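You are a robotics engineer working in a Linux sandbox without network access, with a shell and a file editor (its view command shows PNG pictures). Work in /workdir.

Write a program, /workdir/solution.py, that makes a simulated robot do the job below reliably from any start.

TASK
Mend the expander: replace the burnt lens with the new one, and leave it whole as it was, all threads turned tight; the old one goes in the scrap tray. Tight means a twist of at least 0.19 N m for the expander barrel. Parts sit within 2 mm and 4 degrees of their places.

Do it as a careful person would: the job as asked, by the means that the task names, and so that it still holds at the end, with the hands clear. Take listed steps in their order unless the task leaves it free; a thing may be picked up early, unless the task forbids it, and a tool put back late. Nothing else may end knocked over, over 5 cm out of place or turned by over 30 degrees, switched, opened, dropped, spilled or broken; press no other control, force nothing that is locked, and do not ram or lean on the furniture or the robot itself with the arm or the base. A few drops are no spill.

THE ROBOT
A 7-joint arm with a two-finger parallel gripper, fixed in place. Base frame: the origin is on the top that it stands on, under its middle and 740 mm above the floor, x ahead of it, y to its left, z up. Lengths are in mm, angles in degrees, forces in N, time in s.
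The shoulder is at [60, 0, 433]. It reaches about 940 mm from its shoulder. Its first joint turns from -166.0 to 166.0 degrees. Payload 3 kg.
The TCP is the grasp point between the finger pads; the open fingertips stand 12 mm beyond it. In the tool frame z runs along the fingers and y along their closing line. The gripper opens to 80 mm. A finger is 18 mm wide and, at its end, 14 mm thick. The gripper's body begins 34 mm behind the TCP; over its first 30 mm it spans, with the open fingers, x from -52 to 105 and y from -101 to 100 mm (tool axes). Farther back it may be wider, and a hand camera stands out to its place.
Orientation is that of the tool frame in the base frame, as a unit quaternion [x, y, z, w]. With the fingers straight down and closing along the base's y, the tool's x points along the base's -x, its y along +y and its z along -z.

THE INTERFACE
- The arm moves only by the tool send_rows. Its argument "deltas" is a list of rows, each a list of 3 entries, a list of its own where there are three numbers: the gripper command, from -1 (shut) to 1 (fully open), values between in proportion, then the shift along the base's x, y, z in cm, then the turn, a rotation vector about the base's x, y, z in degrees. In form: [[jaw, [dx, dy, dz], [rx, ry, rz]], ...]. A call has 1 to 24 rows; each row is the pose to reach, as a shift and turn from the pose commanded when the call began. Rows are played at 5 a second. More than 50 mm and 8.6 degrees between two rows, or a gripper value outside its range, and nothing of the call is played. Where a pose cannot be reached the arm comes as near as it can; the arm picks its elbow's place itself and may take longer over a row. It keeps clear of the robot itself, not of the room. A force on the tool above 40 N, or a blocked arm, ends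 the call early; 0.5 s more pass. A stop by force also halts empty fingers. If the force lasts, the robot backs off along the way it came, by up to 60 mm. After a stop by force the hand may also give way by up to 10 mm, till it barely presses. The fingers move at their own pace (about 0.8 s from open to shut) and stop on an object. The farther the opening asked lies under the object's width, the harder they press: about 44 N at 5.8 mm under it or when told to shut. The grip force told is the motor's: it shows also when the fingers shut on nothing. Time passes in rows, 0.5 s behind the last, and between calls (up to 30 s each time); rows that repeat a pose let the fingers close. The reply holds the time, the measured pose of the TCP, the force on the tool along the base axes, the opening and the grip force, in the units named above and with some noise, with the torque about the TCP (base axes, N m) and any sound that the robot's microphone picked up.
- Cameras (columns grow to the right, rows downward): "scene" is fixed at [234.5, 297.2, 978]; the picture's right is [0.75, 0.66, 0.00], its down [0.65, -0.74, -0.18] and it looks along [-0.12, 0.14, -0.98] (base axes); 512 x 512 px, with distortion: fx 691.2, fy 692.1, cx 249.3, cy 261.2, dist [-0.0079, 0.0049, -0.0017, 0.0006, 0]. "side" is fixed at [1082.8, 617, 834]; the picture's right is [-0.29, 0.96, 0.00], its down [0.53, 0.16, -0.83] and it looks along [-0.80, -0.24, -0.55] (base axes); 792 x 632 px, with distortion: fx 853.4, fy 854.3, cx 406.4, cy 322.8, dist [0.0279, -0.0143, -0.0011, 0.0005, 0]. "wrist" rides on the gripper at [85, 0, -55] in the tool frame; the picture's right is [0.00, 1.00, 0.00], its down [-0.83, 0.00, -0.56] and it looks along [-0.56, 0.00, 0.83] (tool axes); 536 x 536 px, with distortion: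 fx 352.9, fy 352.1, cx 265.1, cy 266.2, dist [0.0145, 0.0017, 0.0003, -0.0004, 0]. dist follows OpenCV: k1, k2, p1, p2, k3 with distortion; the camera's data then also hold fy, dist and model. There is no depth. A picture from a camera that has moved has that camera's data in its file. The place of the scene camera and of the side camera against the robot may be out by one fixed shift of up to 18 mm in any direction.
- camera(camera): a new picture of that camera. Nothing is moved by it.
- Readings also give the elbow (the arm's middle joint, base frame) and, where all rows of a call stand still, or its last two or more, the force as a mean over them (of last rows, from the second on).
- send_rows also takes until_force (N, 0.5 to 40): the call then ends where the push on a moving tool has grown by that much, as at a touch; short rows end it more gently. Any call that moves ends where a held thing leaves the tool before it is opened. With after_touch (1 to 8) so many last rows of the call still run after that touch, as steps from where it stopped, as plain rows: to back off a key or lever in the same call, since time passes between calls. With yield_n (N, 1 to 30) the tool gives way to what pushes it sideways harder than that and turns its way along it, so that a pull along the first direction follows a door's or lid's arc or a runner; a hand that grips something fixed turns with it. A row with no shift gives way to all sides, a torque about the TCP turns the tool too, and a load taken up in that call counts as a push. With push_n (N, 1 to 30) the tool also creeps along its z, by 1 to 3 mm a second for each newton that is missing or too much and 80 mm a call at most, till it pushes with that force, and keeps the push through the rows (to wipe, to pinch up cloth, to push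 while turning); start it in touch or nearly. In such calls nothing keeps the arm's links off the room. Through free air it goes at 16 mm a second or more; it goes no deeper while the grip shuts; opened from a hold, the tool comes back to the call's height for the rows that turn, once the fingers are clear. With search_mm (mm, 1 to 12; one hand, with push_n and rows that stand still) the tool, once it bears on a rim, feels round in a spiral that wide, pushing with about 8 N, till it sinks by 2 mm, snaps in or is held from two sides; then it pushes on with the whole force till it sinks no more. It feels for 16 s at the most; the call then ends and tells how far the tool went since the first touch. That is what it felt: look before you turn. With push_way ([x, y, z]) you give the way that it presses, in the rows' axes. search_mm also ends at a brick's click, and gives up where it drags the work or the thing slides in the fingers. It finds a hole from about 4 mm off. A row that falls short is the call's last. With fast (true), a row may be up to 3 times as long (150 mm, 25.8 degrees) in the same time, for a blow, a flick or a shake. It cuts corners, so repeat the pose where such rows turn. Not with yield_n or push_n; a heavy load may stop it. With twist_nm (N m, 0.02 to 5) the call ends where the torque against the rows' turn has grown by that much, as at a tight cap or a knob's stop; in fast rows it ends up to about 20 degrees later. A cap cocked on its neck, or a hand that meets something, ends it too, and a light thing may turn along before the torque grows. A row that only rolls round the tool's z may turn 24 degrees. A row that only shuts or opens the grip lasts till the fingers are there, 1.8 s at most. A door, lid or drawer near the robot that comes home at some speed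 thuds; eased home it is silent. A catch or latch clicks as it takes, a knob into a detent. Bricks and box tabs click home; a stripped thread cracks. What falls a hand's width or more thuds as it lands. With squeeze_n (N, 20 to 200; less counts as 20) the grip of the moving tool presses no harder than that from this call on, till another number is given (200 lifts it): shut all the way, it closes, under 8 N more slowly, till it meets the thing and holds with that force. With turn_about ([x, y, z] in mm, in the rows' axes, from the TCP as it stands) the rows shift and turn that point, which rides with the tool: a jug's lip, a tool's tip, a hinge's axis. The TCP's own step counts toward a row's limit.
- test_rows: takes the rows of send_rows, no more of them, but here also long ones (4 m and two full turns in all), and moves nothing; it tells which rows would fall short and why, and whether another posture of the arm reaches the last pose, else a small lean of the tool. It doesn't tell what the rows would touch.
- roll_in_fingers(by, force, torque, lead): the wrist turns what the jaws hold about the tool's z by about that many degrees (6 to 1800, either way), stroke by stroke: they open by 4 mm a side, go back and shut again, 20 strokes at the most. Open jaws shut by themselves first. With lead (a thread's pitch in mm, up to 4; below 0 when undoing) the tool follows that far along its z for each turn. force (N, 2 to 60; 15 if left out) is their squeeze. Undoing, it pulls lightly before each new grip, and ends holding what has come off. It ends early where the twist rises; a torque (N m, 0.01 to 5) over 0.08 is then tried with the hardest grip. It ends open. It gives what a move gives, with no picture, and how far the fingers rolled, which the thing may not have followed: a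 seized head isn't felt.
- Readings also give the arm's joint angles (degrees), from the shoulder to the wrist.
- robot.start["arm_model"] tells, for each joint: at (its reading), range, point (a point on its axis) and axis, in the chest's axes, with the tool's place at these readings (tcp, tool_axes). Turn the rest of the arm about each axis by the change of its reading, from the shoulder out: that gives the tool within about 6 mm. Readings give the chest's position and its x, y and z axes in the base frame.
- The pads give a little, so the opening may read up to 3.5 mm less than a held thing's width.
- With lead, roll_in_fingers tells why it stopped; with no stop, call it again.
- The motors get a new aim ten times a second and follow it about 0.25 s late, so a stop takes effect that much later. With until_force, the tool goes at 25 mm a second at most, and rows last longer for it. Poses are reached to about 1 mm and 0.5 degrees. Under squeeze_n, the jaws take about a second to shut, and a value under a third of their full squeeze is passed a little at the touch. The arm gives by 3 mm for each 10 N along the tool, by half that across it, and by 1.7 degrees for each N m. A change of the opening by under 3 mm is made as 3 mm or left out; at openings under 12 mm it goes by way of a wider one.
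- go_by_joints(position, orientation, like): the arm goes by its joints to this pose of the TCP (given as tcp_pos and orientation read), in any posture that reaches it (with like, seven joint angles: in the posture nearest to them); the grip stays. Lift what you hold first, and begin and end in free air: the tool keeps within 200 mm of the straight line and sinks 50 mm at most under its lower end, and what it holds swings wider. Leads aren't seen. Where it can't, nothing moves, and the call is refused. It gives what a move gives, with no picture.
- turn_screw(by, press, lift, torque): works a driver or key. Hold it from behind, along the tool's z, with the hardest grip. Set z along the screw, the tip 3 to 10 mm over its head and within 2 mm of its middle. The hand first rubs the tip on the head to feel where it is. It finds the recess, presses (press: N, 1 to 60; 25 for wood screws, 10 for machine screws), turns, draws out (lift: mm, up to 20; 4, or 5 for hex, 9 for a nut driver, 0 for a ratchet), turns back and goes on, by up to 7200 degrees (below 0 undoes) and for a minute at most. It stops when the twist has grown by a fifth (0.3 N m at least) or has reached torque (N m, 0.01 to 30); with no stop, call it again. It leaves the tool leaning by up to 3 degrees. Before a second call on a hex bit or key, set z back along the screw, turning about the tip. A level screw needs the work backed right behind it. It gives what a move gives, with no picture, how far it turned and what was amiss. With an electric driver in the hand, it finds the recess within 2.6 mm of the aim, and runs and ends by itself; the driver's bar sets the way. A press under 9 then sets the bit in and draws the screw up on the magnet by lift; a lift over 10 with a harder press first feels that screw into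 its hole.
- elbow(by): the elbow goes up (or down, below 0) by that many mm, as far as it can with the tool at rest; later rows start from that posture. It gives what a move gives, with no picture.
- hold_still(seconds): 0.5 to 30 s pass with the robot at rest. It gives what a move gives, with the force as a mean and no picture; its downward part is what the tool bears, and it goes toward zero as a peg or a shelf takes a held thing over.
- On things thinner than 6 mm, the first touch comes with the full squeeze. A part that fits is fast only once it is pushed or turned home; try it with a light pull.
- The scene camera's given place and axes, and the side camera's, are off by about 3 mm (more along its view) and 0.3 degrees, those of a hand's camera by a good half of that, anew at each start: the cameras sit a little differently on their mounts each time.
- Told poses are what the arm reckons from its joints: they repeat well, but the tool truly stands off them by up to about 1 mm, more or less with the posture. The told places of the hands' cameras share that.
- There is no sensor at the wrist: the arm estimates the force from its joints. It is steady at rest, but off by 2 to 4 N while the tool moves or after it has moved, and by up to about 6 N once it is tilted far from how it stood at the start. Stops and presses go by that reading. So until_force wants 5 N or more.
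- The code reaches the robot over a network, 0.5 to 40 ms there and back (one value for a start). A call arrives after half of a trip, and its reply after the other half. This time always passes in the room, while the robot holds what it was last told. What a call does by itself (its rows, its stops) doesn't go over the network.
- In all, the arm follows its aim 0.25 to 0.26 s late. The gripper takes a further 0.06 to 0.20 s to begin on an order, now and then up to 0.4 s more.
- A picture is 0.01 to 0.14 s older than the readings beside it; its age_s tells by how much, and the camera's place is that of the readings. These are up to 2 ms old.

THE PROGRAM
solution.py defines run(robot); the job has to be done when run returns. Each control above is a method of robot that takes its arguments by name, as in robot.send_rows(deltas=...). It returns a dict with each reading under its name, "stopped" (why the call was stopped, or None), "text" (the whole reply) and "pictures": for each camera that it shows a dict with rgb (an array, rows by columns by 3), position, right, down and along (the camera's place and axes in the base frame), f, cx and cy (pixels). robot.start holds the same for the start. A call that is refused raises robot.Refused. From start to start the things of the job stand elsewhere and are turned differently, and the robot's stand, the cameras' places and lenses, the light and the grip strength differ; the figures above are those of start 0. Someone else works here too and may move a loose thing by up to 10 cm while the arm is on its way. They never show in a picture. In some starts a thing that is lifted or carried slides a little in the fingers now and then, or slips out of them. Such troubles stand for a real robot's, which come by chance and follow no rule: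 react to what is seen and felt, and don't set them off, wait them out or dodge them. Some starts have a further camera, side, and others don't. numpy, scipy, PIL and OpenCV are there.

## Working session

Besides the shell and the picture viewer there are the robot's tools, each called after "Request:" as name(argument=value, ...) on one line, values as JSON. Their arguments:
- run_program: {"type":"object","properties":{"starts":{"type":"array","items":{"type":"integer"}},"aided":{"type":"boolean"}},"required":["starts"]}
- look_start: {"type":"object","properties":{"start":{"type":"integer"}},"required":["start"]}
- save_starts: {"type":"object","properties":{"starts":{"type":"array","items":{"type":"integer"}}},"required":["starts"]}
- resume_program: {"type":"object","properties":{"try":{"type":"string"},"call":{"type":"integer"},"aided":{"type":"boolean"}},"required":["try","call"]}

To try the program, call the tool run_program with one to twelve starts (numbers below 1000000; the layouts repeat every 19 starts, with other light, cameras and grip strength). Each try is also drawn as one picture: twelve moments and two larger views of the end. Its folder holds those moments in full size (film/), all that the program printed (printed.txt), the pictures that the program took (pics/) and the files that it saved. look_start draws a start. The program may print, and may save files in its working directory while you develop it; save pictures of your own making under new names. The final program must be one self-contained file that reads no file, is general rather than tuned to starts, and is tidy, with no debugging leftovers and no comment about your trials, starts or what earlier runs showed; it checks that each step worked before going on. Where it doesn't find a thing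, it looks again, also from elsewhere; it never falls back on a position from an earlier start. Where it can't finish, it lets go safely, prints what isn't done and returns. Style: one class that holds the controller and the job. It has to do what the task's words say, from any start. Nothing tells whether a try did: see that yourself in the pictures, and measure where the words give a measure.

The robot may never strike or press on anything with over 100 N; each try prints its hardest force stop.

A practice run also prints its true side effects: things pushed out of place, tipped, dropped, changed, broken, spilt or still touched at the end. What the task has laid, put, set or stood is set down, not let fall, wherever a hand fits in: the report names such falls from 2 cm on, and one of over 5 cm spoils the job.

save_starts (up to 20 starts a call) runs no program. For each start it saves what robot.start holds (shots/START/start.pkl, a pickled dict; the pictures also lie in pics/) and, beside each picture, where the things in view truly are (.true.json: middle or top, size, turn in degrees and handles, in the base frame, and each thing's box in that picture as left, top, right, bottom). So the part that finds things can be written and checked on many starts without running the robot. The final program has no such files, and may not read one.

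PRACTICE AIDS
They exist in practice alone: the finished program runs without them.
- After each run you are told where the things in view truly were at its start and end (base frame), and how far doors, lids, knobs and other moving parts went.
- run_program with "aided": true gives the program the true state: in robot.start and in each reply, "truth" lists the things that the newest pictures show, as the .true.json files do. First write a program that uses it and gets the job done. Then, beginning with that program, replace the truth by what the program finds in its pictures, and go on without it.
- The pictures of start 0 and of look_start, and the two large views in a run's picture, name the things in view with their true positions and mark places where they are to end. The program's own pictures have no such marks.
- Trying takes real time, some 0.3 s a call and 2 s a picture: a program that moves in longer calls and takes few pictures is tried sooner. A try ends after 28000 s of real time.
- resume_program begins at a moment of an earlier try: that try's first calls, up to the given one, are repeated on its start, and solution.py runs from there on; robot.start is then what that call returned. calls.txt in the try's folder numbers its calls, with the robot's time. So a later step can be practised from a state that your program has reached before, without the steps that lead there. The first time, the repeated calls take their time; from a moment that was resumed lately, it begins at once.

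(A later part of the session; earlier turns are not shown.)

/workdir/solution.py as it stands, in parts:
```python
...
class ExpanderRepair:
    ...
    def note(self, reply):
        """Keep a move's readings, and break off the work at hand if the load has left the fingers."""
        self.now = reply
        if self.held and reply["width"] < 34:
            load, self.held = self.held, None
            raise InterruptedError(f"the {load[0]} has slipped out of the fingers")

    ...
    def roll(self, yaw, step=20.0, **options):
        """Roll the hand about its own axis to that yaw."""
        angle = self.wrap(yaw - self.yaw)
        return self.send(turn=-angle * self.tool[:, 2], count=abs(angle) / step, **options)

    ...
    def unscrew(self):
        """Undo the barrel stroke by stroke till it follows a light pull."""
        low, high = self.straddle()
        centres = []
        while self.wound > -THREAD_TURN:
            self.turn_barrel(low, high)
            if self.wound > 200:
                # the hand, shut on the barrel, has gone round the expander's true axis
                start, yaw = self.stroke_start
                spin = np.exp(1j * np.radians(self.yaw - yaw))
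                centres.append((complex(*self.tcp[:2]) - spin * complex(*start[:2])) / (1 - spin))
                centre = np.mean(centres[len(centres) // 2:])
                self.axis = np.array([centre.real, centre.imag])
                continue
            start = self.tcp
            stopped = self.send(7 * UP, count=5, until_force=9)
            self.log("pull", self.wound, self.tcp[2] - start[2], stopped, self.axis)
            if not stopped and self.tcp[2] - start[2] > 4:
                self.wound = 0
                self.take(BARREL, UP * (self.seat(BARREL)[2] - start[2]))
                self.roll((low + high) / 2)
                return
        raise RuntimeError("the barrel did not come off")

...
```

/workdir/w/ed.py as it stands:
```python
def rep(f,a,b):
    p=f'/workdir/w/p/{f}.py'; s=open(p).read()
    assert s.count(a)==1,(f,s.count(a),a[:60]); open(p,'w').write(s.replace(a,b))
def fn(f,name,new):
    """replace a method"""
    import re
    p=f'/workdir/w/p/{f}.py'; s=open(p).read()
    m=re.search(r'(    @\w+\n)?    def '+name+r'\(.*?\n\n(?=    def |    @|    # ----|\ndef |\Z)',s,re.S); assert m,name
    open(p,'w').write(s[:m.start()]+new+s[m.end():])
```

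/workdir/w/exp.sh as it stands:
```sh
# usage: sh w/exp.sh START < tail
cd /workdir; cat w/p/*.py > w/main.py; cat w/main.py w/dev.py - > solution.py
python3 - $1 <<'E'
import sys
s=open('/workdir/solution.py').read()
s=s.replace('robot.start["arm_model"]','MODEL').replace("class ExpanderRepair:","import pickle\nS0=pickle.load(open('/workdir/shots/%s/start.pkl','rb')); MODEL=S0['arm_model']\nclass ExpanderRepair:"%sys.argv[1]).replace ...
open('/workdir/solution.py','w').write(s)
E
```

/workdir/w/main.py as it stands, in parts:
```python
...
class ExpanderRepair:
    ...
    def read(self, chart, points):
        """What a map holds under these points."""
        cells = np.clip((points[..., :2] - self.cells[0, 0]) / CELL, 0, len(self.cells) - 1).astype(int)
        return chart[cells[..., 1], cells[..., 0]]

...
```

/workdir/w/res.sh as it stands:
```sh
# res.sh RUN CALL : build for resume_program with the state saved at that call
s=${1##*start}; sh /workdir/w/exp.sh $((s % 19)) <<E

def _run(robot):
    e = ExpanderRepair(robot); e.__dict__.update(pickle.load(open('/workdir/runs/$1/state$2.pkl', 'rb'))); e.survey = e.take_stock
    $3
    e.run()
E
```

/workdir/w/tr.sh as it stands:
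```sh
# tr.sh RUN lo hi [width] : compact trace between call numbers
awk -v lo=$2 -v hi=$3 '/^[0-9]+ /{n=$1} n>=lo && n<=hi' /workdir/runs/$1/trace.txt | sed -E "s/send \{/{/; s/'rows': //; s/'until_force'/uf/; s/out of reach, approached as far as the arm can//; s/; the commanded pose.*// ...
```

```bash
cd /workdir; sh w/tr.sh 031_start44 62 125 210
```

```text
62 {(2,np.float64(0.64),[0.0,0.0,0.0])} R121 t105.2 p[97.8,-280.1,91.0] yaw 9.1 tilt 0.3 F[-1.2,-0.6,1.8] w65.8 0.1 q[-85,27,-10,149,-121,-6,-163]  
63 {(9,np.float64(0.64),[0.0,0.0,0.0],[1.0,0.1,-170.4])} R122 t107.6 p[96.9,-280.1,91.4] yaw -162.1 tilt 0.3 F[-1.6,0.1,1.2] w65.8 0.1 q[-119,26,16,156,-102,7,-19]  
64 {(1,np.float64(0.64),[0.5,-0.0,-0.1])} R123 t108.3 p[96.9,-280.1,91.3] yaw -161.4 tilt 0.3 F[-1.9,0.5,1.2] w65.8 0.1 q[-119,26,16,156,-102,7,-20]  
65 {'squeeze_n': 40,(2,-1.0,[0.0,0.0,0.0])} R124 t109.6 p[96.9,-280.3,91.3] yaw -161.2 tilt 0.4 F[-1.5,-1.6,1.1] w53.2 41.3 q[-119,26,16,156,-102,7,-20]  
66 {(9,-1.0,[0.0,0.0,0.0],[-1.1,0.2,169.9])} R128 t111.9 p[97.4,-279.6,91.7] yaw 9.1 tilt 0.6 F[0.4,-0.2,3.1] w53.0 40.2 q[-85,28,-10,147,-131,-7,-151]  
67 {uf: 9,(5,-1.0,[0.0,0.0,7.0])} R130 t113.4 p[97.3,-279.8,98.0] yaw 8.6 tilt 0.7 F[0.1,-0.8,-1.0] w53.0 39.6 q[-82,27,-12,147,-130,-8,-151]  
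  # pull -89.12 6.3 False [  97.39 -280.15]
68 {(5,-1.0,[0.0,0.0,0.0],[1.0,0.1,-85.0])} R132 t115.0 p[97.2,-279.8,97.6] yaw -76.4 tilt 0.2 F[-3.1,3.3,-2.0] w53.0 39.6 q[-96,24,-3,155,-101,-1,-101]  
69 {(4,-1.0,[0.0,0.0,72.1])} R136 t116.7 p[97.4,-279.7,97.9] yaw -76.6 tilt 0.2 F[-7.8,-1.0,-3.2] w53.0 40.4 q[-80,26,-16,150,-119,-8,-78] stopped in row 2: the force on the tool passed its limit at 40 N (the r
70 {(2,np.float64(0.62),[0.0,0.0,0.0])} R138 t118.2 p[97.3,-279.7,97.8] yaw -76.6 tilt 0.3 F[-0.5,0.4,0.1] w65.0 0.1 q[-80,26,-15,150,-119,-8,-78]  
  # MISHAP the hand was held back on its way up
71 {(2,np.float64(0.62),[0.0,0.0,37.2])} R138 t119.2 p[97.2,-279.9,135.8] yaw -76.6 tilt 0.4 F[-1.1,0.4,0.8] w65.0 0.2 q[-57,23,-37,150,-123,-17,-71]  
72 camera [('expander barrel',[97.0,-280.0,73.0],0)]
73 {(1,np.float64(0.62),[0.0,0.0,5.2])} R141 t120.7 p[97.5,-279.8,140.5] yaw -76.6 tilt 0.3 F[-0.4,1.2,0.2] w65.0 0.0 q[-54,23,-39,150,-125,-18,-69]  
74 go_b {} R142 t121.9 p[97.4,-280.0,140.7] yaw -76.2 tilt 0.2 F[0.9,0.1,-0.2] w65.0 0.1 q[-64,22,-27,147,-141,-16,-51]  
75 {(2,np.float64(0.62),[-0.0,-0.1,45.3])} R143 t122.8 p[97.2,-279.5,186.0] yaw -76.7 tilt 0.0 F[-0.1,-1.3,-0.6] w65.0 0.0 q[-50,16,-39,147,-152,-22,-37]  
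76 camera []
77 {(11,np.float64(0.62),[0.2,-0.6,-45.0],[0.0,0.0,-84.7])} R147 t126.0 p[97.8,-280.5,141.5] yaw -161.5 tilt 0.2 F[-2.0,0.7,0.7] w65.0 0.0 q[-46,25,-48,152,-115,-21,6]  
78 camera []
79 {(11,np.float64(0.62),[-0.4,0.4,-0.5],[0.0,-0.2,85.1])} R150 t129.1 p[97.3,-280.5,141.1] yaw -76.1 tilt 0.1 F[-0.1,-0.3,1.3] w65.0 0.1 q[-63,22,-28,147,-140,-16,-52]  
80 camera []
81 {(11,np.float64(0.62),[0.1,0.4,-0.1],[-0.1,-0.0,84.7])} R153 t132.6 p[97.8,-280.5,140.5] yaw 8.7 tilt 0.3 F[-0.9,-0.5,-0.1] w65.0 0.0 q[-66,22,-24,146,-145,-16,-131]  
82 camera []
  # stock ('burnt lens','spacer','output lens','pressure ring','barrel') {('new lens',): array([   4.24,-294.51,   0.  ])}
83 {(2,0.68,[0.0,0.0,0.0])} R156 t134.1 p[97.7,-280.5,140.4] yaw 8.4 tilt 0.3 F[-0.9,-0.6,-0.2] w68.0 0.0 q[-66,22,-24,146,-145,-16,-131]  
84 go_b {} R157 t136.8 p[97.1,-279.6,140.8] yaw -76.4 tilt 0.2 F[-1.2,0.2,1.0] w68.0 0.0 q[-65,21,-26,147,-142,-16,-50]  
85 {uf: 8,(10,0.68,[0.3,-0.5,-49.3])} R158 t139.3 p[97.8,-280.5,91.7] yaw -76.4 tilt 0.2 F[0.2,0.8,2.4] w68.0 0.2 q[-82,28,-10,145,-137,-8,-57]  
86 {(5,0.68,[0.0,0.0,0.0],[0.2,0.0,-85.0])} R159 t140.8 p[97.5,-280.3,91.7] yaw -161.9 tilt 0.2 F[-1.7,-0.4,0.2] w68.0 0.0 q[-94,25,-5,153,-106,-2,-9]  
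87 {(1,0.68,[-0.1,0.2,-0.2])} R160 t141.5 p[97.4,-280.6,91.7] yaw -160.8 tilt 0.3 F[-1.2,-0.5,0.5] w68.0 0.1 q[-93,26,-5,153,-107,-2,-10]  
88 {'squeeze_n': 40,(2,-1.0,[0.0,0.0,0.0])} R162 t143.3 p[97.2,-280.1,91.6] yaw -160.9 tilt 0.3 F[-0.5,-4.0,-13.6] w53.5 40.1 q[-94,25,-5,153,-107,-2,-10]  
89 {(1,-1.0,[-0.0,-0.0,-1.5])} R162 t144.1 p[97.1,-280.2,91.4] yaw -160.8 tilt 0.3 F[1.8,3.7,20.2] w53.5 40.2 q[-94,26,-5,153,-107,-2,-10]  
90 {(9,-1.0,[0.0,0.0,0.0],[-1.0,-0.2,169.4])} R166 t146.4 p[97.6,-279.7,91.3] yaw 8.7 tilt 0.4 F[0.1,-0.1,3.3] w53.2 39.6 q[-83,29,-8,144,-144,-7,-135]  
91 {uf: 9,(5,-1.0,[0.0,0.0,7.0])} R168 t147.9 p[97.6,-280.3,96.4] yaw 8.5 tilt 0.6 F[-1.6,-0.3,-2.1] w53.2 39.7 q[-82,28,-9,144,-144,-8,-135]  
  # pull -169.49 5.1 False [  97.39 -280.15]
92 {(5,-1.0,[0.0,0.0,0.0],[0.9,-0.1,-84.9])} R171 t149.4 p[97.8,-279.9,96.8] yaw -76.6 tilt 0.6 F[0.1,-1.2,-1.1] w53.2 39.6 q[-92,25,-6,153,-108,-3,-93]  
93 {(4,-1.0,[0.0,0.0,72.5])} R175 t151.3 p[98.0,-279.6,169.6] yaw -76.4 tilt 0.7 F[-0.8,-0.3,-1.2] w53.2 39.6 q[-42,21,-51,150,-130,-23,-62]  
94 go_b {} R177 t153.5 p[-87.7,-195.8,169.6] yaw -91.0 tilt 0.1 F[0.0,-1.3,-2.3] w53.2 39.8 q[-97,14,-39,154,-147,-17,-75]  
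95 test_rows {(8,-1.0,[-0.3,-0.2,-115.1])} every row is in reach
96 camera [('expander barrel',[-88.0,-195.0,151.0],0)]
  # hold barrel -2.5 [  0.    0.  -57.3]
97 {uf: 8,(21,-1.0,[-0.3,-0.2,-101.3])} R185 t158.7 p[-88.4,-196.4,67.9] yaw -91.0 tilt 0.0 F[-0.6,0.8,0.5] w53.2 39.6 q[-142,31,2,150,-140,1,-89]  
98 {uf: 6,(12,-1.0,[0.4,0.4,-14.1])} R189 t161.5 p[-88.3,-195.7,57.2] yaw -91.0 tilt 0.0 F[-0.7,0.4,3.0] w53.2 39.9 q[-144,33,3,149,-141,3,-88] stopped in row 11: FORCE
  # lowered barrel [ -88.   -195.98    0.  ] -0.1
99 {(2,np.float64(0.63),[0.0,0.0,0.0])} R190 t162.6 p[-88.3,-195.8,57.3] yaw -91.0 tilt 0.0 F[0.0,-0.6,0.4] w65.2 0.1 q[-144,33,3,149,-141,3,-88]  
100 {(4,np.float64(0.63),[0.0,0.0,77.7])} R191 t164.1 p[-88.0,-196.2,135.5] yaw -91.0 tilt 0.2 F[-0.7,-0.2,-0.8] w65.2 0.1 q[-116,18,-23,155,-136,-10,-90]  
101 camera [('expander barrel',[-88.0,-195.0,39.0],0)]
102 {(2,0.35,[0.0,0.0,0.0])} R194 t166.0 p[-88.2,-196.0,135.1] yaw -91.0 tilt 0.0 F[-0.7,-0.3,-0.6] w54.2 0.0 q[-116,18,-23,155,-136,-10,-89]  
103 go_b {} R195 t168.1 p[97.7,-279.9,134.7] yaw -82.7 tilt 0.1 F[-2.1,-0.3,1.7] w54.2 0.0 q[-65,22,-26,147,-140,-15,-46]  
104 test_rows {(5,0.35,[-0.3,-0.2,-61.7])} every row is in reach
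105 camera [('spacer tube',[97.0,-280.0,65.0],0),('burnt lens',[97.0,-280.0,46.0],0)]
106 {uf: 10,(1,0.35,[-0.3,-0.2,-2.7])} R199 t169.6 p[97.0,-280.6,132.4] yaw -82.1 tilt 0.2 F[-0.5,0.3,1.9] w54.2 0.1 q[-66,23,-25,147,-139,-15,-47]  
107 camera []
  # inspect spacer [  97.39 -280.15   50.  ] [0.51 0.99 0.  ] 1.0
108 {uf: 8,(11,0.35,[0.4,0.5,-51.4])} R203 t173.2 p[97.4,-280.1,80.8] yaw -82.1 tilt 0.2 F[-0.5,1.4,1.1] w54.2 0.1 q[-86,30,-7,144,-140,-6,-49]  
109 {uf: 8,(3,0.35,[-0.0,-0.0,-4.8])} R204 t174.3 p[97.4,-280.2,76.0] yaw -82.6 tilt 0.3 F[-0.4,0.0,1.5] w54.2 0.1 q[-87,31,-6,144,-140,-5,-49]  
110 {'squeeze_n': 40,(2,-1.0,[0.0,0.0,0.0])} R207 t175.5 p[97.8,-279.9,76.1] yaw -82.6 tilt 0.1 F[0.6,-0.4,0.7] w41.2 41.0 q[-85,31,-7,144,-139,-5,-49]  
111 {(4,-1.0,[0.0,0.0,62.0])} R212 t176.8 p[97.4,-279.4,138.3] yaw -82.6 tilt 0.0 F[-0.4,-1.0,-2.3] w41.2 40.7 q[-66,22,-25,147,-142,-15,-44]  
112 go_by_joints REFUSED it found no way there; nothing moved
113 go_b {} R219 t178.5 p[99.7,-364.6,136.0] yaw -89.9 tilt 9.8 F[0.0,0.4,-2.3] w41.2 40.4 q[-78,21,-19,146,-107,-8,-77]  
114 go_b {} R227 t180.0 p[36.8,-429.4,141.7] yaw -98.6 tilt 13.0 F[0.3,0.0,-1.7] w41.2 41.3 q[-91,21,-10,146,-70,0,-112]  
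115 go_b {} R236 t182.4 p[-16.0,-435.6,138.3] yaw -100.4 tilt 0.2 F[-1.1,-1.3,0.1] w41.2 41.0 q[-100,20,0,146,-1,13,-178]  
116 test_rows {(8,-1.0,[0.0,-0.2,-115.3])} every row is in reach
117 camera [('spacer tube',[-17.0,-435.0,127.0],0),('output lens',[-16.0,-435.0,145.0],0),('pressure ring',[-17.0,-435.0,157.0],0),('beam dump',[207.0,-725.0,18.0],0),('knurled nut',[-38.0,-817.0,15.0],0),('knu
  # hold spacer -1.5 [  0.19   0.   -26.1 ]
118 {uf: 8,(21,-1.0,[0.0,-0.2,-101.2])} R255 t187.9 p[-16.1,-435.5,37.0] yaw -100.4 tilt 0.3 F[-0.4,-0.2,2.2] w41.2 40.8 q[-101,39,0,139,-3,1,-177]  
119 {uf: 6,(13,-1.0,[0.1,-0.3,-14.4])} R264 t191.2 p[-15.6,-436.1,26.3] yaw -100.4 tilt 0.2 F[-1.3,0.5,-1.0] w41.2 41.6 q[-100,41,0,138,-3,0,-176] stopped in row 13: FORCE
  # lowered spacer [ -16.   -435.98    0.  ] 0.2
120 {(2,np.float64(0.33),[0.0,0.0,0.0])} R265 t192.3 p[-15.5,-436.1,26.3] yaw -100.4 tilt 0.2 F[-1.4,0.5,1.0] w53.2 0.1 q[-100,41,0,138,-3,0,-176]  
121 {(6,np.float64(0.33),[0.0,0.0,108.7])} R266 t194.0 p[-16.2,-435.6,135.4] yaw -100.4 tilt 0.2 F[-2.0,-0.8,-0.7] w53.2 0.1 q[-103,20,2,146,-4,12,-176]  
122 camera [('spacer tube',[-16.0,-436.0,15.0],0),('output lens',[-16.0,-436.0,33.0],0),('pressure ring',[-16.0,-435.0,45.0],0),('knurled nut',[-38.0,-817.0,15.0],0),('knurled nut',[-38.0,-859.0,15.0],0)]
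123 {(2,0.35,[0.0,0.0,0.0])} R269 t196.1 p[-16.0,-435.8,135.1] yaw -100.4 tilt 0.2 F[-1.9,-0.7,-0.8] w53.2 0.1 q[-103,20,2,146,-4,12,-176]  
124 go_b {} R272 t198.5 p[37.2,-425.3,138.7] yaw -99.3 tilt 13.0 F[-0.9,-0.8,0.8] w53.2 0.1 q[-92,21,-11,146,-76,-1,-106]  
125 go_b {} R274 t200.9 p[97.6,-280.3,135.4] yaw -82.5 tilt 0.4 F[-1.0,-1.3,0.3] w53.2 0.0 q[-69,22,-22,146,-144,-14,-42]  
```

```bash
cd /workdir; grep -E "^(60|66|88|94|100|106|112|118|124|130) " runs/031_start45/trace.txt | cut -c1-520; tail -5 runs/031_start45/trace.txt | cut -c1-300; cat runs/031_start45/printed.txt | tail; sed -n 60,75p runs/031_start45/calls.txt | cut -c1-150
```

```text
60 send {'rows': (9, -1.0, [0.0, 0.0, 0.0], [1.1, 0.6, 170.2])} R117 t103.9 p[278.4, 97.5, 91.7] yaw 111.8 tilt 0.3 F[-1.1, 7.7, 0.3] T[-0.3, 0.29, -0.11] w53.0 25.2 q[14, 26, -2, 152, -142, -2, -138]  
66 send {'rows': (9, -1.0, [0.0, 0.0, 0.0], [0.4, -0.6, 169.8])} R127 t113.4 p[278.6, 96.6, 92.2] yaw 111.5 tilt 0.4 F[-2.1, 1.4, 5.1] T[-0.4, -0.07, -0.04] w53.8 26.0 q[14, 26, -2, 152, -143, -2, -136]  
88 send {'rows': (9, -1.0, [0.0, 0.0, 0.0], [0.9, -0.5, 169.9])} R161 t146.7 p[281.4, 98.7, 91.5] yaw 34.3 tilt 0.4 F[-0.5, 6.4, 6.1] T[0.3, 0.31, -0.07] w53.8 25.7 q[13, 26, -3, 152, -139, -2, -63] stopped in row 7: the force on the tool passed its limit at 40 N (the readings are from after the stop); the commanded pose is now the measured one 
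94 send {'rows': (9, -1.0, [0.0, 0.0, 0.0], [0.1, -0.5, 169.9])} R169 t155.2 p[278.9, 97.0, 92.2] yaw 6.4 tilt 0.5 F[-1.0, 0.5, 2.0] T[-0.97, -0.22, -0.2] w53.8 25.9 q[3, 25, 3, 155, -131, 1, -48] stopped in row 5: the force on the tool passed its limit at 40 N (the readings are from after the stop); the commanded pose is now the measured one 
100 send {'rows': (9, -1.0, [0.0, 0.0, 0.0], [0.1, -1.2, 169.8])} R178 t164.3 p[278.5, 96.6, 92.0] yaw 111.0 tilt 0.4 F[-0.9, -1.4, 0.6] T[-0.41, 0.04, -0.43] w52.9 23.5 q[13, 26, -1, 152, -144, -2, -134]  
106 send {'rows': (9, -1.0, [0.0, 0.0, 0.0], [0.8, -0.0, 170.0])} R189 t173.8 p[277.6, 98.1, 91.8] yaw -29.9 tilt 0.5 F[-1.8, -0.2, 2.0] T[0.15, -0.43, 0.01] w53.6 25.8 q[-23, 26, 24, 160, -114, 11, -36] stopped in row 3: the force on the tool passed its limit at 40 N (the readings are from after the stop); the commanded pose is now the measured one 
112 send {'rows': (9, -1.0, [0.0, 0.0, 0.0], [0.2, 0.3, 169.9])} R198 t182.0 p[278.5, 97.3, 92.4] yaw 111.2 tilt 0.2 F[-2.1, 4.3, 3.8] T[-0.01, 0.03, -0.17] w52.9 23.5 q[15, 26, -3, 152, -144, -2, -134]  
118 send {'rows': (9, -1.0, [0.0, 0.0, 0.0], [0.2, 0.3, 169.9])} R210 t191.5 p[278.2, 97.9, 92.0] yaw 111.3 tilt 0.1 F[-0.1, 5.9, 0.0] T[-0.57, 0.46, -0.34] w52.9 24.3 q[15, 26, -2, 152, -145, -2, -132]  
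124 send {'rows': (9, -1.0, [0.0, 0.0, 0.0], [-0.6, 0.3, 169.5])} R221 t200.1 p[279.4, 97.2, 92.5] yaw 13.0 tilt 0.2 F[-0.3, 0.3, 1.1] T[-0.19, 0.29, -0.15] w53.8 26.1 q[-10, 25, 13, 159, -118, 6, -72] stopped in row 6: the force on the tool passed its limit at 40 N (the readings are from after the stop); the commanded pose is now the measured one 
130 send {'rows': (9, -1.0, [0.0, 0.0, 0.0], [0.8, -0.0, 169.5])} R230 t207.9 p[281.3, 99.8, 91.0] yaw 45.0 tilt 0.4 F[-2.3, -3.1, 6.7] T[-0.6, -0.3, -0.32] w53.0 24.9 q[0, 25, 5, 156, -125, 2, -94] stopped in row 7: the force on the tool passed its limit at 40 N (the readings are from after the stop); the commanded pose is now the measured one 
    raise RuntimeError("the barrel did not come off")
RuntimeError: the barrel did not come off

168 send {'rows': (2, np.float64(0.65), [0.0, 0.0, 0.0], [0.0, 0.0, 0.0])} R282 t259.1 p[279.3, 97.4, 92.2] yaw 11.5 tilt 0.4 F[-0.4, -0.4, 0.1] T[-0.1, 0.07, -0.11] w65.8 0.2 q[-10, 25, 13, 158, -121, 6, -68]  
169 send {'rows': (4, np.float64(0.65), [0.0, 0.0, 72.8], [0.0, 0.0, 0.0])} R283 t261.2 p[278.9, 97.3, 165.0] yaw 11.5 tilt 0.4 F[-1.2, 0.0, 0.5] T[-0.23, -0.06, -0.13] w65.8 0.0 q[61, 15, -50, 158, -133, -16, -45]  
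  ! 124 send 92 row 6: the force on the tool passed its limit []
  ! 130 send 91 row 7: the force on the tool passed its limit []
  ! 136 send 92 row 5: the force on the tool passed its limit []
  ! 142 send 93 row 9: the force on the tool passed its limit []
  ! 148 send 92 row 8: the force on the tool passed its limit []
  ! 154 send 92 row 6: the force on the tool passed its limit []
  ! 160 send 92 row 7: the force on the tool passed its limit []
  ! 166 send 92 row 6: the force on the tool passed its limit []
Stopped: the barrel did not come off.
Not done: the burnt lens is not in the scrap tray; the new lens is not fitted; the barrel has not been tightened.
60 103.9 s send_rows
61 105.0 s send_rows
62 106.6 s send_rows
63 109.0 s send_rows
64 109.7 s send_rows
65 111.0 s send_rows
66 113.4 s send_rows
67 114.9 s send_rows
68 116.5 s send_rows
69 118.5 s send_rows
70 119.8 s send_rows
71 119.9 s camera
72 122.2 s go_by_joints
73 123.2 s send_rows
74 123.2 s camera
75 126.4 s send_rows
```

```bash
cd /workdir/w; cat > e.py <<'E'
from ed import *
rep('7job','''                self.roll((low + high) / 2)
                return
        raise RuntimeError("the barrel did not come off")''','''                return
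        raise RuntimeError("the barrel did not come off")''')
rep('5move','if self.held and reply["width"] < 34:','if self.held and (reply["width"] < 34 or "left the tool" in (reply["stopped"] or "")):')
E
python3 e.py; cd ..; grep -h "left the tool" runs/*/trace.txt | sed -E 's/.*(p\[[^]]*\]).* (w[0-9.]+ [0-9.]+).*/\1 \2/' ; sh w/res.sh 031_start45 69 "
    def mend():
        e.release(); e.look(); low, high = e.straddle()
        for k in range(3):
            e.turn_barrel(low, high, step=8, twist_nm=1.0); e.look()
            e.send(7 * UP, count=5, until_force=9)
            if e.tcp[2] > 96: break
        e.release(); e.rise(150); e.robot.camera(camera='scene'); e.look()
    e.mend = mend"; tail -12 solution.py
```

```text
p[279.5, 46.6, 137.7] w18.8 0.6
p[369.2, -113.6, 139.6] w22.6 0.0
p[94.2, 302.8, 138.2] w8.8 0.1
p[512.6, 200.7, 107.8] w0.0 19.1
p[196.4, 333.8, 115.1] w0.0 18.5
p[188.3, 318.4, 110.3] w29.7 0.0
p[311.7, 35.1, 97.1] w15.8 6.8
p[309.3, 37.0, 96.9] w31.2 3.3
p[313.7, 36.8, 99.8] w6.3 0.1
p[-14.4, -432.9, 98.5] w0.0 28.8
p[347.3, -16.1, 135.0] w31.0 0.0
p[-75.8, -459.5, 103.2] w0.0 23.1
p[-15.7, -433.5, 108.0] w1.5 0.1
p[278.8, 96.7, 170.4] w0.0 0.1
p[279.2, 96.3, 135.5] w31.0 0.0
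p[476.7, -76.5, 169.6] w38.4 0.0
p[248.6, 331.8, 122.6] w10.0 0.1
def _run(robot):
    e = ExpanderRepair(robot); e.__dict__.update(pickle.load(open('/workdir/runs/031_start45/state69.pkl', 'rb'))); e.survey = e.take_stock
    
    def mend():
        e.release(); e.look(); low, high = e.straddle()
        for k in range(3):
            e.turn_barrel(low, high, step=8, twist_nm=1.0); e.look()
            e.send(7 * UP, count=5, until_force=9)
            if e.tcp[2] > 96: break
        e.release(); e.rise(150); e.robot.camera(camera='scene'); e.look()
    e.mend = mend
    e.run()
```

Request:
resume_program(try="031_start45", call=69, aided=true)

```text
start 45: the program ran to its end; ended at 172 s after 30 calls; force stops 0; side effects: none; picture: runs/032_start45/film.png
truly, at the start (base frame, mm): new lens middle [347.0, -17.0, 9.0], turned 150.0 degrees; output lens middle [280.0, 97.0, 83.0], turned 0.0 degrees; pressure ring middle [280.0, 97.0, 95.0], turned 0.0 degrees; expander barrel middle [280.0, 97.0, 69.0], turned 0.0 degrees; exp scrap top [419.0, 124.0, 4.0], turned 118.0 degrees; scrap tray middle [419.0, 124.0, 13.0], turned 118.0 degrees; guard roof middle [670.0, 62.0, 16.0], turned 0.0 degrees; slotted post middle [635.0, 207.0, 55.0], turned -2.0 degrees
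truly, at the end (base frame, mm): new lens middle [347.0, -17.0, 9.0], turned 150.0 degrees; output lens middle [280.0, 96.0, 83.0], turned 0.0 degrees; pressure ring middle [280.0, 96.0, 95.0], turned 0.0 degrees; expander barrel middle [280.0, 97.0, 73.0], turned 7.0 degrees; exp scrap top [419.0, 124.0, 4.0], turned 118.0 degrees; scrap tray middle [419.0, 124.0, 13.0], turned 118.0 degrees; expander leaflet middle [304.0, 388.0, 133.0], turned 1.0 degrees; slotted post middle [635.0, 207.0, 55.0], turned -2.0 degrees; guard roof middle [670.0, 62.0, 16.0], turned 0.0 degrees
Not done: the burnt lens is not in the scrap tray; the new lens is not fitted; the expander is not whole; the barrel has not been tightened.
```

```bash
cd /workdir; cut -c1-330 runs/032_start45/trace.txt | sed -E 's/np.float64//; s/ q\[[^]]*\]//'; ls runs/032_start45/pics
```

```text
1 send {'rows': (2, (0.25), [0.0, 0.0, 0.0], [0.0, 0.0, 0.0])} R1 t120.0 p[278.7, 96.8, 170.2] yaw 26.5 tilt 0.6 F[-1.4, -0.4, 1.7] T[-0.13, 0.11, -0.2] w50.2 0.1  
2 camera []
3 send {'rows': (2, 0.68, [0.0, 0.0, 0.0], [0.0, 0.0, 0.0])} R5 t122.1 p[278.7, 96.8, 170.2] yaw 26.5 tilt 0.6 F[-1.4, -0.3, 1.6] T[-0.13, 0.11, -0.2] w67.2 0.0  
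4 go_b {} R6 t123.8 p[278.8, 97.3, 141.2] yaw 26.5 tilt 0.3 F[-0.2, 0.4, 1.0] T[-0.18, 0.21, 0.01] w67.2 0.1  
5 send {'until_force': 8, 'rows': (10, 0.68, [0.1, -0.2, -49.7], [0.2, -0.1, 0.0])} R8 t126.3 p[279.4, 97.2, 91.3] yaw 26.6 tilt 0.3 F[-1.7, 0.4, 2.3] T[-0.18, -0.02, -0.13] w67.2 0.0  
6 send {'rows': (5, 0.68, [0.0, 0.0, 0.0], [0.3, 0.2, -85.1])} R9 t127.9 p[279.3, 96.9, 91.8] yaw -58.7 tilt 0.3 F[-0.6, 1.3, 1.3] T[-0.19, 0.05, 0.01] w67.2 0.0  
7 send {'rows': (1, 0.68, [-0.4, 0.2, -0.3], [-0.3, 0.0, 0.1])} R9 t128.6 p[279.1, 97.0, 90.6] yaw -58.7 tilt 0.3 F[-0.9, 1.5, 1.5] T[-0.18, 0.09, -0.14] w67.2 0.0  
8 send {'squeeze_n': 40, 'rows': (2, -1.0, [0.0, 0.0, 0.0], [0.0, 0.0, 0.0])} R11 t130.3 p[278.5, 97.9, 90.9] yaw -58.7 tilt 0.4 F[2.0, 3.5, 0.9] T[-0.17, 0.25, -0.11] w53.9 25.6  
9 send {'rows': (1, -1.0, [-0.0, -0.0, -1.5], [0.0, 0.0, 0.0])} R12 t131.0 p[278.5, 97.9, 90.8] yaw -58.7 tilt 0.4 F[1.1, 3.9, 7.1] T[-0.24, -0.04, -0.02] w53.9 25.8  
10 send {'twist_nm': 1.0, 'rows': (22, -1.0, [0.0, 0.0, 0.0], [-1.1, -0.6, 170.1])} R23 t139.6 p[279.3, 95.5, 90.1] yaw 111.2 tilt 0.3 F[-0.3, -6.4, 8.1] T[-0.34, -0.1, -0.39] w52.9 23.4  
11 camera []
12 send {'until_force': 9, 'rows': (5, -1.0, [0.0, 0.0, 7.0], [0.0, 0.0, 0.0])} R28 t141.7 p[279.3, 95.6, 90.1] yaw 111.4 tilt 0.2 F[-3.5, -4.3, 8.7] T[-0.23, -0.35, -0.04] w52.9 23.2 stopped in row 2: the force on the tool changed by as much as was asked; the commanded pose now lies on the row
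13 send {'rows': (2, (0.62), [0.0, 0.0, 0.0], [0.0, 0.0, 0.0])} R30 t143.2 p[279.2, 95.6, 90.0] yaw 111.4 tilt 0.2 F[-1.3, 0.1, 0.7] T[-0.26, 0.04, -0.02] w64.9 0.1  
14 send {'rows': (9, (0.62), [0.0, 0.0, 0.0], [-0.1, 0.5, -170.0])} R32 t145.6 p[278.1, 97.7, 89.8] yaw -58.7 tilt 0.8 F[-0.9, 1.0, 0.4] T[-0.32, -0.02, 0.0] w64.9 0.1  
15 send {'rows': (1, (0.62), [0.8, -0.6, 1.7], [0.2, -0.8, 0.1])} R32 t146.3 p[279.6, 95.7, 92.0] yaw -58.3 tilt 0.5 F[-0.8, 1.6, 0.9] T[-0.29, 0.1, 0.01] w64.9 0.1  
16 send {'squeeze_n': 40, 'rows': (2, -1.0, [0.0, 0.0, 0.0], [0.0, 0.0, 0.0])} R34 t148.0 p[279.7, 96.5, 92.0] yaw -58.2 tilt 0.4 F[-1.4, 0.8, 3.3] T[-0.41, -0.02, -0.04] w53.9 26.5  
17 send {'twist_nm': 1.0, 'rows': (22, -1.0, [0.0, 0.0, 0.0], [-1.1, -0.6, 169.6])} R42 t154.7 p[278.5, 95.9, 92.2] yaw 74.6 tilt 0.4 F[-1.9, 5.8, 7.3] T[0.07, -0.15, 0.03] w53.8 25.9 stopped in row 19: the torque grew by the amount asked; the commanded pose is now the measured one 
18 camera []
19 send {'until_force': 9, 'rows': (5, -1.0, [0.0, 0.0, 7.0], [0.0, 0.0, 0.0])} R47 t156.2 p[278.4, 95.9, 92.1] yaw 74.6 tilt 0.5 F[0.3, 0.4, 2.4] T[-0.25, 0.36, -0.11] w53.8 25.9 stopped in row 1: the force on the tool changed by as much as was asked; the commanded pose now lies on the row's line
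20 send {'rows': (2, (0.64), [0.0, 0.0, 0.0], [0.0, 0.0, 0.0])} R49 t158.2 p[278.4, 95.9, 92.0] yaw 74.5 tilt 0.5 F[-0.3, 1.1, 3.9] T[-0.28, 0.21, 0.0] w65.8 0.0  
21 send {'rows': (7, (0.64), [0.0, 0.0, 0.0], [-0.2, 1.2, -133.0])} R51 t160.2 p[278.5, 95.6, 92.2] yaw -59.0 tilt 0.6 F[-1.9, 0.2, 1.3] T[-0.16, -0.01, -0.03] w65.8 0.1  
22 send {'rows': (1, (0.64), [0.4, 1.5, -0.7], [-0.4, -0.4, 0.4])} R51 t160.9 p[278.9, 96.1, 91.1] yaw -58.2 tilt 0.1 F[-1.7, 1.0, 0.9] T[-0.25, -0.11, -0.12] w65.8 0.2  
23 send {'squeeze_n': 40, 'rows': (2, -1.0, [0.0, 0.0, 0.0], [0.0, 0.0, 0.0])} R54 t162.6 p[279.5, 96.5, 91.2] yaw -58.3 tilt 0.1 F[1.8, -0.8, 0.9] T[-0.1, 0.14, -0.07] w53.7 26.1  
24 send {'twist_nm': 1.0, 'rows': (22, -1.0, [0.0, 0.0, 0.0], [-0.3, 0.2, 169.8])} R59 t167.2 p[278.2, 97.1, 91.9] yaw 26.1 tilt 0.2 F[-2.7, -2.3, 5.5] T[-0.85, -0.25, 0.08] w53.8 25.8 stopped in row 12: the torque grew by the amount asked; the commanded pose is now the measured one 
25 camera []
26 send {'until_force': 9, 'rows': (5, -1.0, [0.0, 0.0, 7.0], [0.0, 0.0, 0.0])} R64 t169.3 p[278.2, 97.1, 91.8] yaw 26.0 tilt 0.2 F[-2.7, -2.9, 5.6] T[-0.84, -0.15, -0.03] w53.7 26.5 stopped in row 3: the force on the tool changed by as much as was asked; the commanded pose now lies on the row's 
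27 send {'rows': (2, (0.64), [0.0, 0.0, 0.0], [0.0, 0.0, 0.0])} R65 t170.4 p[278.2, 97.1, 91.8] yaw 26.0 tilt 0.3 F[-0.5, 0.2, 1.0] T[-0.24, 0.14, -0.01] w65.7 0.1  
28 send {'rows': (3, (0.64), [0.0, 0.0, 58.2], [0.0, 0.0, 0.0])} R67 t172.3 p[278.1, 97.3, 150.2] yaw 25.9 tilt 0.3 F[-0.3, 1.6, 0.2] T[-0.44, 0.12, 0.03] w65.7 0.1  
29 camera []
30 camera []
090_wrist.json
090_wrist.png
102_wrist.json
102_wrist.png
110_wrist.json
110_wrist.png
119_wrist.json
119_wrist.png
123_scene.json
123_scene.png
124_wrist.json
124_wrist.png
```

```bash
cd /workdir; sh w/res.sh 031_start45 69 "
    def tr(tag):
        for t in e.robot.camera(camera='wrist').get('truth', []):
            if 'barrel' in t['name']: print(tag, round(e.yaw), {k: v for k, v in t.items() if k not in ('box','size','name','handles')}, e.now['wrist_torque'], e.now['contact_force'], e.now['width'], (e.now['stopped'] or '')[:40])
    def mend():
        e.release(); tr('s'); low, high = e.straddle(); tr('s'); e.wound = 1
        y = e.yaw
        e.turn_barrel(y, y + 20, step=4); tr('back')
        e.roll(y + 40, step=4); tr('back')
        e.turn_barrel(y + 40, y + 20, step=4); tr('fwd')
        e.roll(y, step=4); tr('fwd')
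        e.roll(y - 40, step=4); tr('fwd')
        e.roll(y - 80, step=4); tr('fwd')
        e.turn_barrel(y - 80, y + 80, step=8); tr('back')
        e.send(7 * UP, count=5, until_force=9); tr('pull')
        e.release(); e.rise(150)
    e.mend = mend"
```

```text
(no output)
```

Request:
resume_program(try="031_start45", call=69, aided=true)

```text
start 45: the program ran to its end; ended at 158 s after 35 calls; force stops 0; side effects: none; picture: runs/033_start45/film.png
truly, at the start (base frame, mm): new lens middle [347.0, -17.0, 9.0], turned 150.0 degrees; output lens middle [280.0, 97.0, 83.0], turned 0.0 degrees; pressure ring middle [280.0, 97.0, 95.0], turned 0.0 degrees; expander barrel middle [280.0, 97.0, 69.0], turned 0.0 degrees; exp scrap top [419.0, 124.0, 4.0], turned 118.0 degrees; scrap tray middle [419.0, 124.0, 13.0], turned 118.0 degrees; guard roof middle [670.0, 62.0, 16.0], turned 0.0 degrees; slotted post middle [635.0, 207.0, 55.0], turned -2.0 degrees
truly, at the end (base frame, mm): new lens middle [347.0, -17.0, 9.0], turned 150.0 degrees; output lens middle [280.0, 96.0, 83.0], turned 0.0 degrees; pressure ring middle [280.0, 96.0, 95.0], turned 0.0 degrees; expander barrel middle [280.0, 97.0, 73.0], turned 50.0 degrees; exp scrap top [419.0, 124.0, 4.0], turned 118.0 degrees; scrap tray middle [419.0, 124.0, 13.0], turned 118.0 degrees; expander leaflet middle [304.0, 388.0, 133.0], turned 1.0 degrees; slotted post middle [635.0, 207.0, 55.0], turned -2.0 degrees; guard roof middle [670.0, 62.0, 16.0], turned 0.0 degrees
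s 26 {'centre': [280.0, 97.0, 73.0], 'yaw': 8.0, 'tilt': 0, 'foot_top_z': [34.0, 112.0]} [-0.14, 0.13, -0.21] [-1.3, -0.3, 1.7] 50.2 
s 26 {'centre': [280.0, 97.0, 73.0], 'yaw': 8.0, 'tilt': 0, 'foot_top_z': [34.0, 112.0]} [-0.24, 0.18, 0.01] [-0.7, 0.3, 1.9] 67.2 
back 45 {'centre': [280.0, 97.0, 73.0], 'yaw': 10.0, 'tilt': 0, 'foot_top_z': [34.0, 112.0]} [0.0, 0.26, -0.73] [-1.8, 1.2, 1.8] 53.1 
back 67 {'centre': [280.0, 97.0, 73.0], 'yaw': 10.0, 'tilt': 0, 'foot_top_z': [34.0, 112.0]} [-0.49, -0.33, -0.71] [-2.0, 1.2, 0.9] 52.9 
fwd 47 {'centre': [280.0, 97.0, 73.0], 'yaw': -10.0, 'tilt': 0, 'foot_top_z': [34.0, 112.0]} [-0.38, -0.28, 0.01] [0.2, 9.1, 10.9] 52.9 
fwd 26 {'centre': [280.0, 97.0, 73.0], 'yaw': -30.0, 'tilt': 0, 'foot_top_z': [34.0, 112.0]} [0.32, 0.44, -0.14] [2.6, -2.0, -1.2] 52.9 
fwd -13 {'centre': [280.0, 97.0, 73.0], 'yaw': -70.0, 'tilt': 0, 'foot_top_z': [34.0, 111.0]} [0.18, 0.0, -0.1] [3.1, 1.8, 5.0] 52.9 
fwd -54 {'centre': [280.0, 97.0, 73.0], 'yaw': -110.0, 'tilt': 0, 'foot_top_z': [34.0, 111.0]} [-0.13, 0.07, -0.27] [-2.5, -4.4, 1.9] 52.9 
back 106 {'centre': [280.0, 97.0, 73.0], 'yaw': 50.0, 'tilt': 0, 'foot_top_z': [34.0, 112.0]} [-0.2, -0.05, -0.06] [-1.7, 0.7, 1.8] 52.9 
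pull 106 {'centre': [280.0, 97.0, 80.0], 'yaw': 50.0, 'tilt': 0, 'foot_top_z': [41.0, 118.0]} [-0.21, 0.01, -0.04] [-1.4, -0.7, -0.2] 52.9 
Not done: the burnt lens is not in the scrap tray; the new lens is not fitted; the expander is not whole; the barrel has not been tightened.
```

```bash
cd /workdir; sh w/res.sh 031_start45 69 "
    def tr(tag):
        for t in e.robot.camera(camera='wrist').get('truth', []):
            if 'barrel' in t['name']: print(tag, round(e.yaw), t['centre'], t['yaw'], e.now['wrist_torque'][2], (e.now['stopped'] or '')[:40])
    def mend():
        e.release(); tr('s'); low, high = e.straddle(); e.wound = 1
        y = e.yaw
        for a in (15, 30, 45, 60, 85):
            e.turn_barrel(y, y - a, step=8); tr('fwd %d' % a)
            e.roll(y + 10, step=4); tr('back')
            e.send(7 * UP, count=5, until_force=9); tr('pull')
            if e.tcp[2] > 96: break
        e.release(); e.rise(150)
    e.mend = mend"; cat > /tmp/sp.py <<'E'
import re,glob
for f in sorted(glob.glob('/workdir/runs/02[678]_*/trace.txt')):
    a=[float(m) for m in re.findall(r"# pull (\S+)",open(f).read())]
    print(f.split('_')[1][5:-10],a,end='; ')
E
python3 /tmp/sp.py
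```

```text
12 [79.83, -90.81]; 2 [77.66, -92.22]; 3 [79.41, -90.03]; 5 [183.75, 78.83, -26.3]; 7 [81.93, -87.47]; 9 [81.75, -88.39]; 20 [79.21, -90.98]; 22 [80.64, -89.2]; 23 [80.58, -89.39]; 25 [79.87, -89.87]; 27 [80.25, -89.44]; 29 [80.35, -89.36]; 30 [80.72, -89.11]; 32 [79.81, -90.4]; 33 [80.26, -89.82]; 35 [80.15, -89.93]; 36 [80.44, -89.75]; 37 [80.34, -90.5]; 30 [82.21, -87.75]; 38 [82.68, -86.89]; 39 [82.78, -87.18]; 40 [79.86, -90.18]; 41 [80.3, -89.5]; 42 [79.41, -91.01]; 43 [184.24, 79.79, -24.66]; 44 [81.88, -87.39]; 45 [78.79, -91.29]; 46 [82.56, -87.01]; 47 [82.1, -87.81]; 48 [79.95, -90.26]; 
```

Request:
resume_program(try="031_start45", call=69, aided=true)

```text
start 45: the program ran to its end; ended at 136 s after 16 calls; force stops 0; side effects: none; picture: runs/034_start45/film.png
truly, at the start (base frame, mm): new lens middle [347.0, -17.0, 9.0], turned 150.0 degrees; output lens middle [280.0, 97.0, 83.0], turned 0.0 degrees; pressure ring middle [280.0, 97.0, 95.0], turned 0.0 degrees; expander barrel middle [280.0, 97.0, 69.0], turned 0.0 degrees; exp scrap top [419.0, 124.0, 4.0], turned 118.0 degrees; scrap tray middle [419.0, 124.0, 13.0], turned 118.0 degrees; guard roof middle [670.0, 62.0, 16.0], turned 0.0 degrees; slotted post middle [635.0, 207.0, 55.0], turned -2.0 degrees
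truly, at the end (base frame, mm): new lens middle [347.0, -17.0, 9.0], turned 150.0 degrees; output lens middle [280.0, 96.0, 83.0], turned 0.0 degrees; pressure ring middle [280.0, 96.0, 95.0], turned 0.0 degrees; expander barrel middle [280.0, 97.0, 73.0], turned 18.0 degrees; exp scrap top [419.0, 124.0, 4.0], turned 118.0 degrees; scrap tray middle [419.0, 124.0, 13.0], turned 118.0 degrees; expander leaflet middle [304.0, 388.0, 133.0], turned 1.0 degrees; slotted post middle [635.0, 207.0, 55.0], turned -2.0 degrees; guard roof middle [670.0, 62.0, 16.0], turned 0.0 degrees
s 26 [280.0, 97.0, 73.0] 8.0 -0.2 
fwd 15 11 [280.0, 97.0, 73.0] -7.0 -0.03 
back 36 [280.0, 97.0, 73.0] 18.0 -0.06 
pull 36 [280.0, 97.0, 80.0] 18.0 -0.24 
Not done: the burnt lens is not in the scrap tray; the new lens is not fitted; the expander is not whole; the barrel has not been tightened.
```

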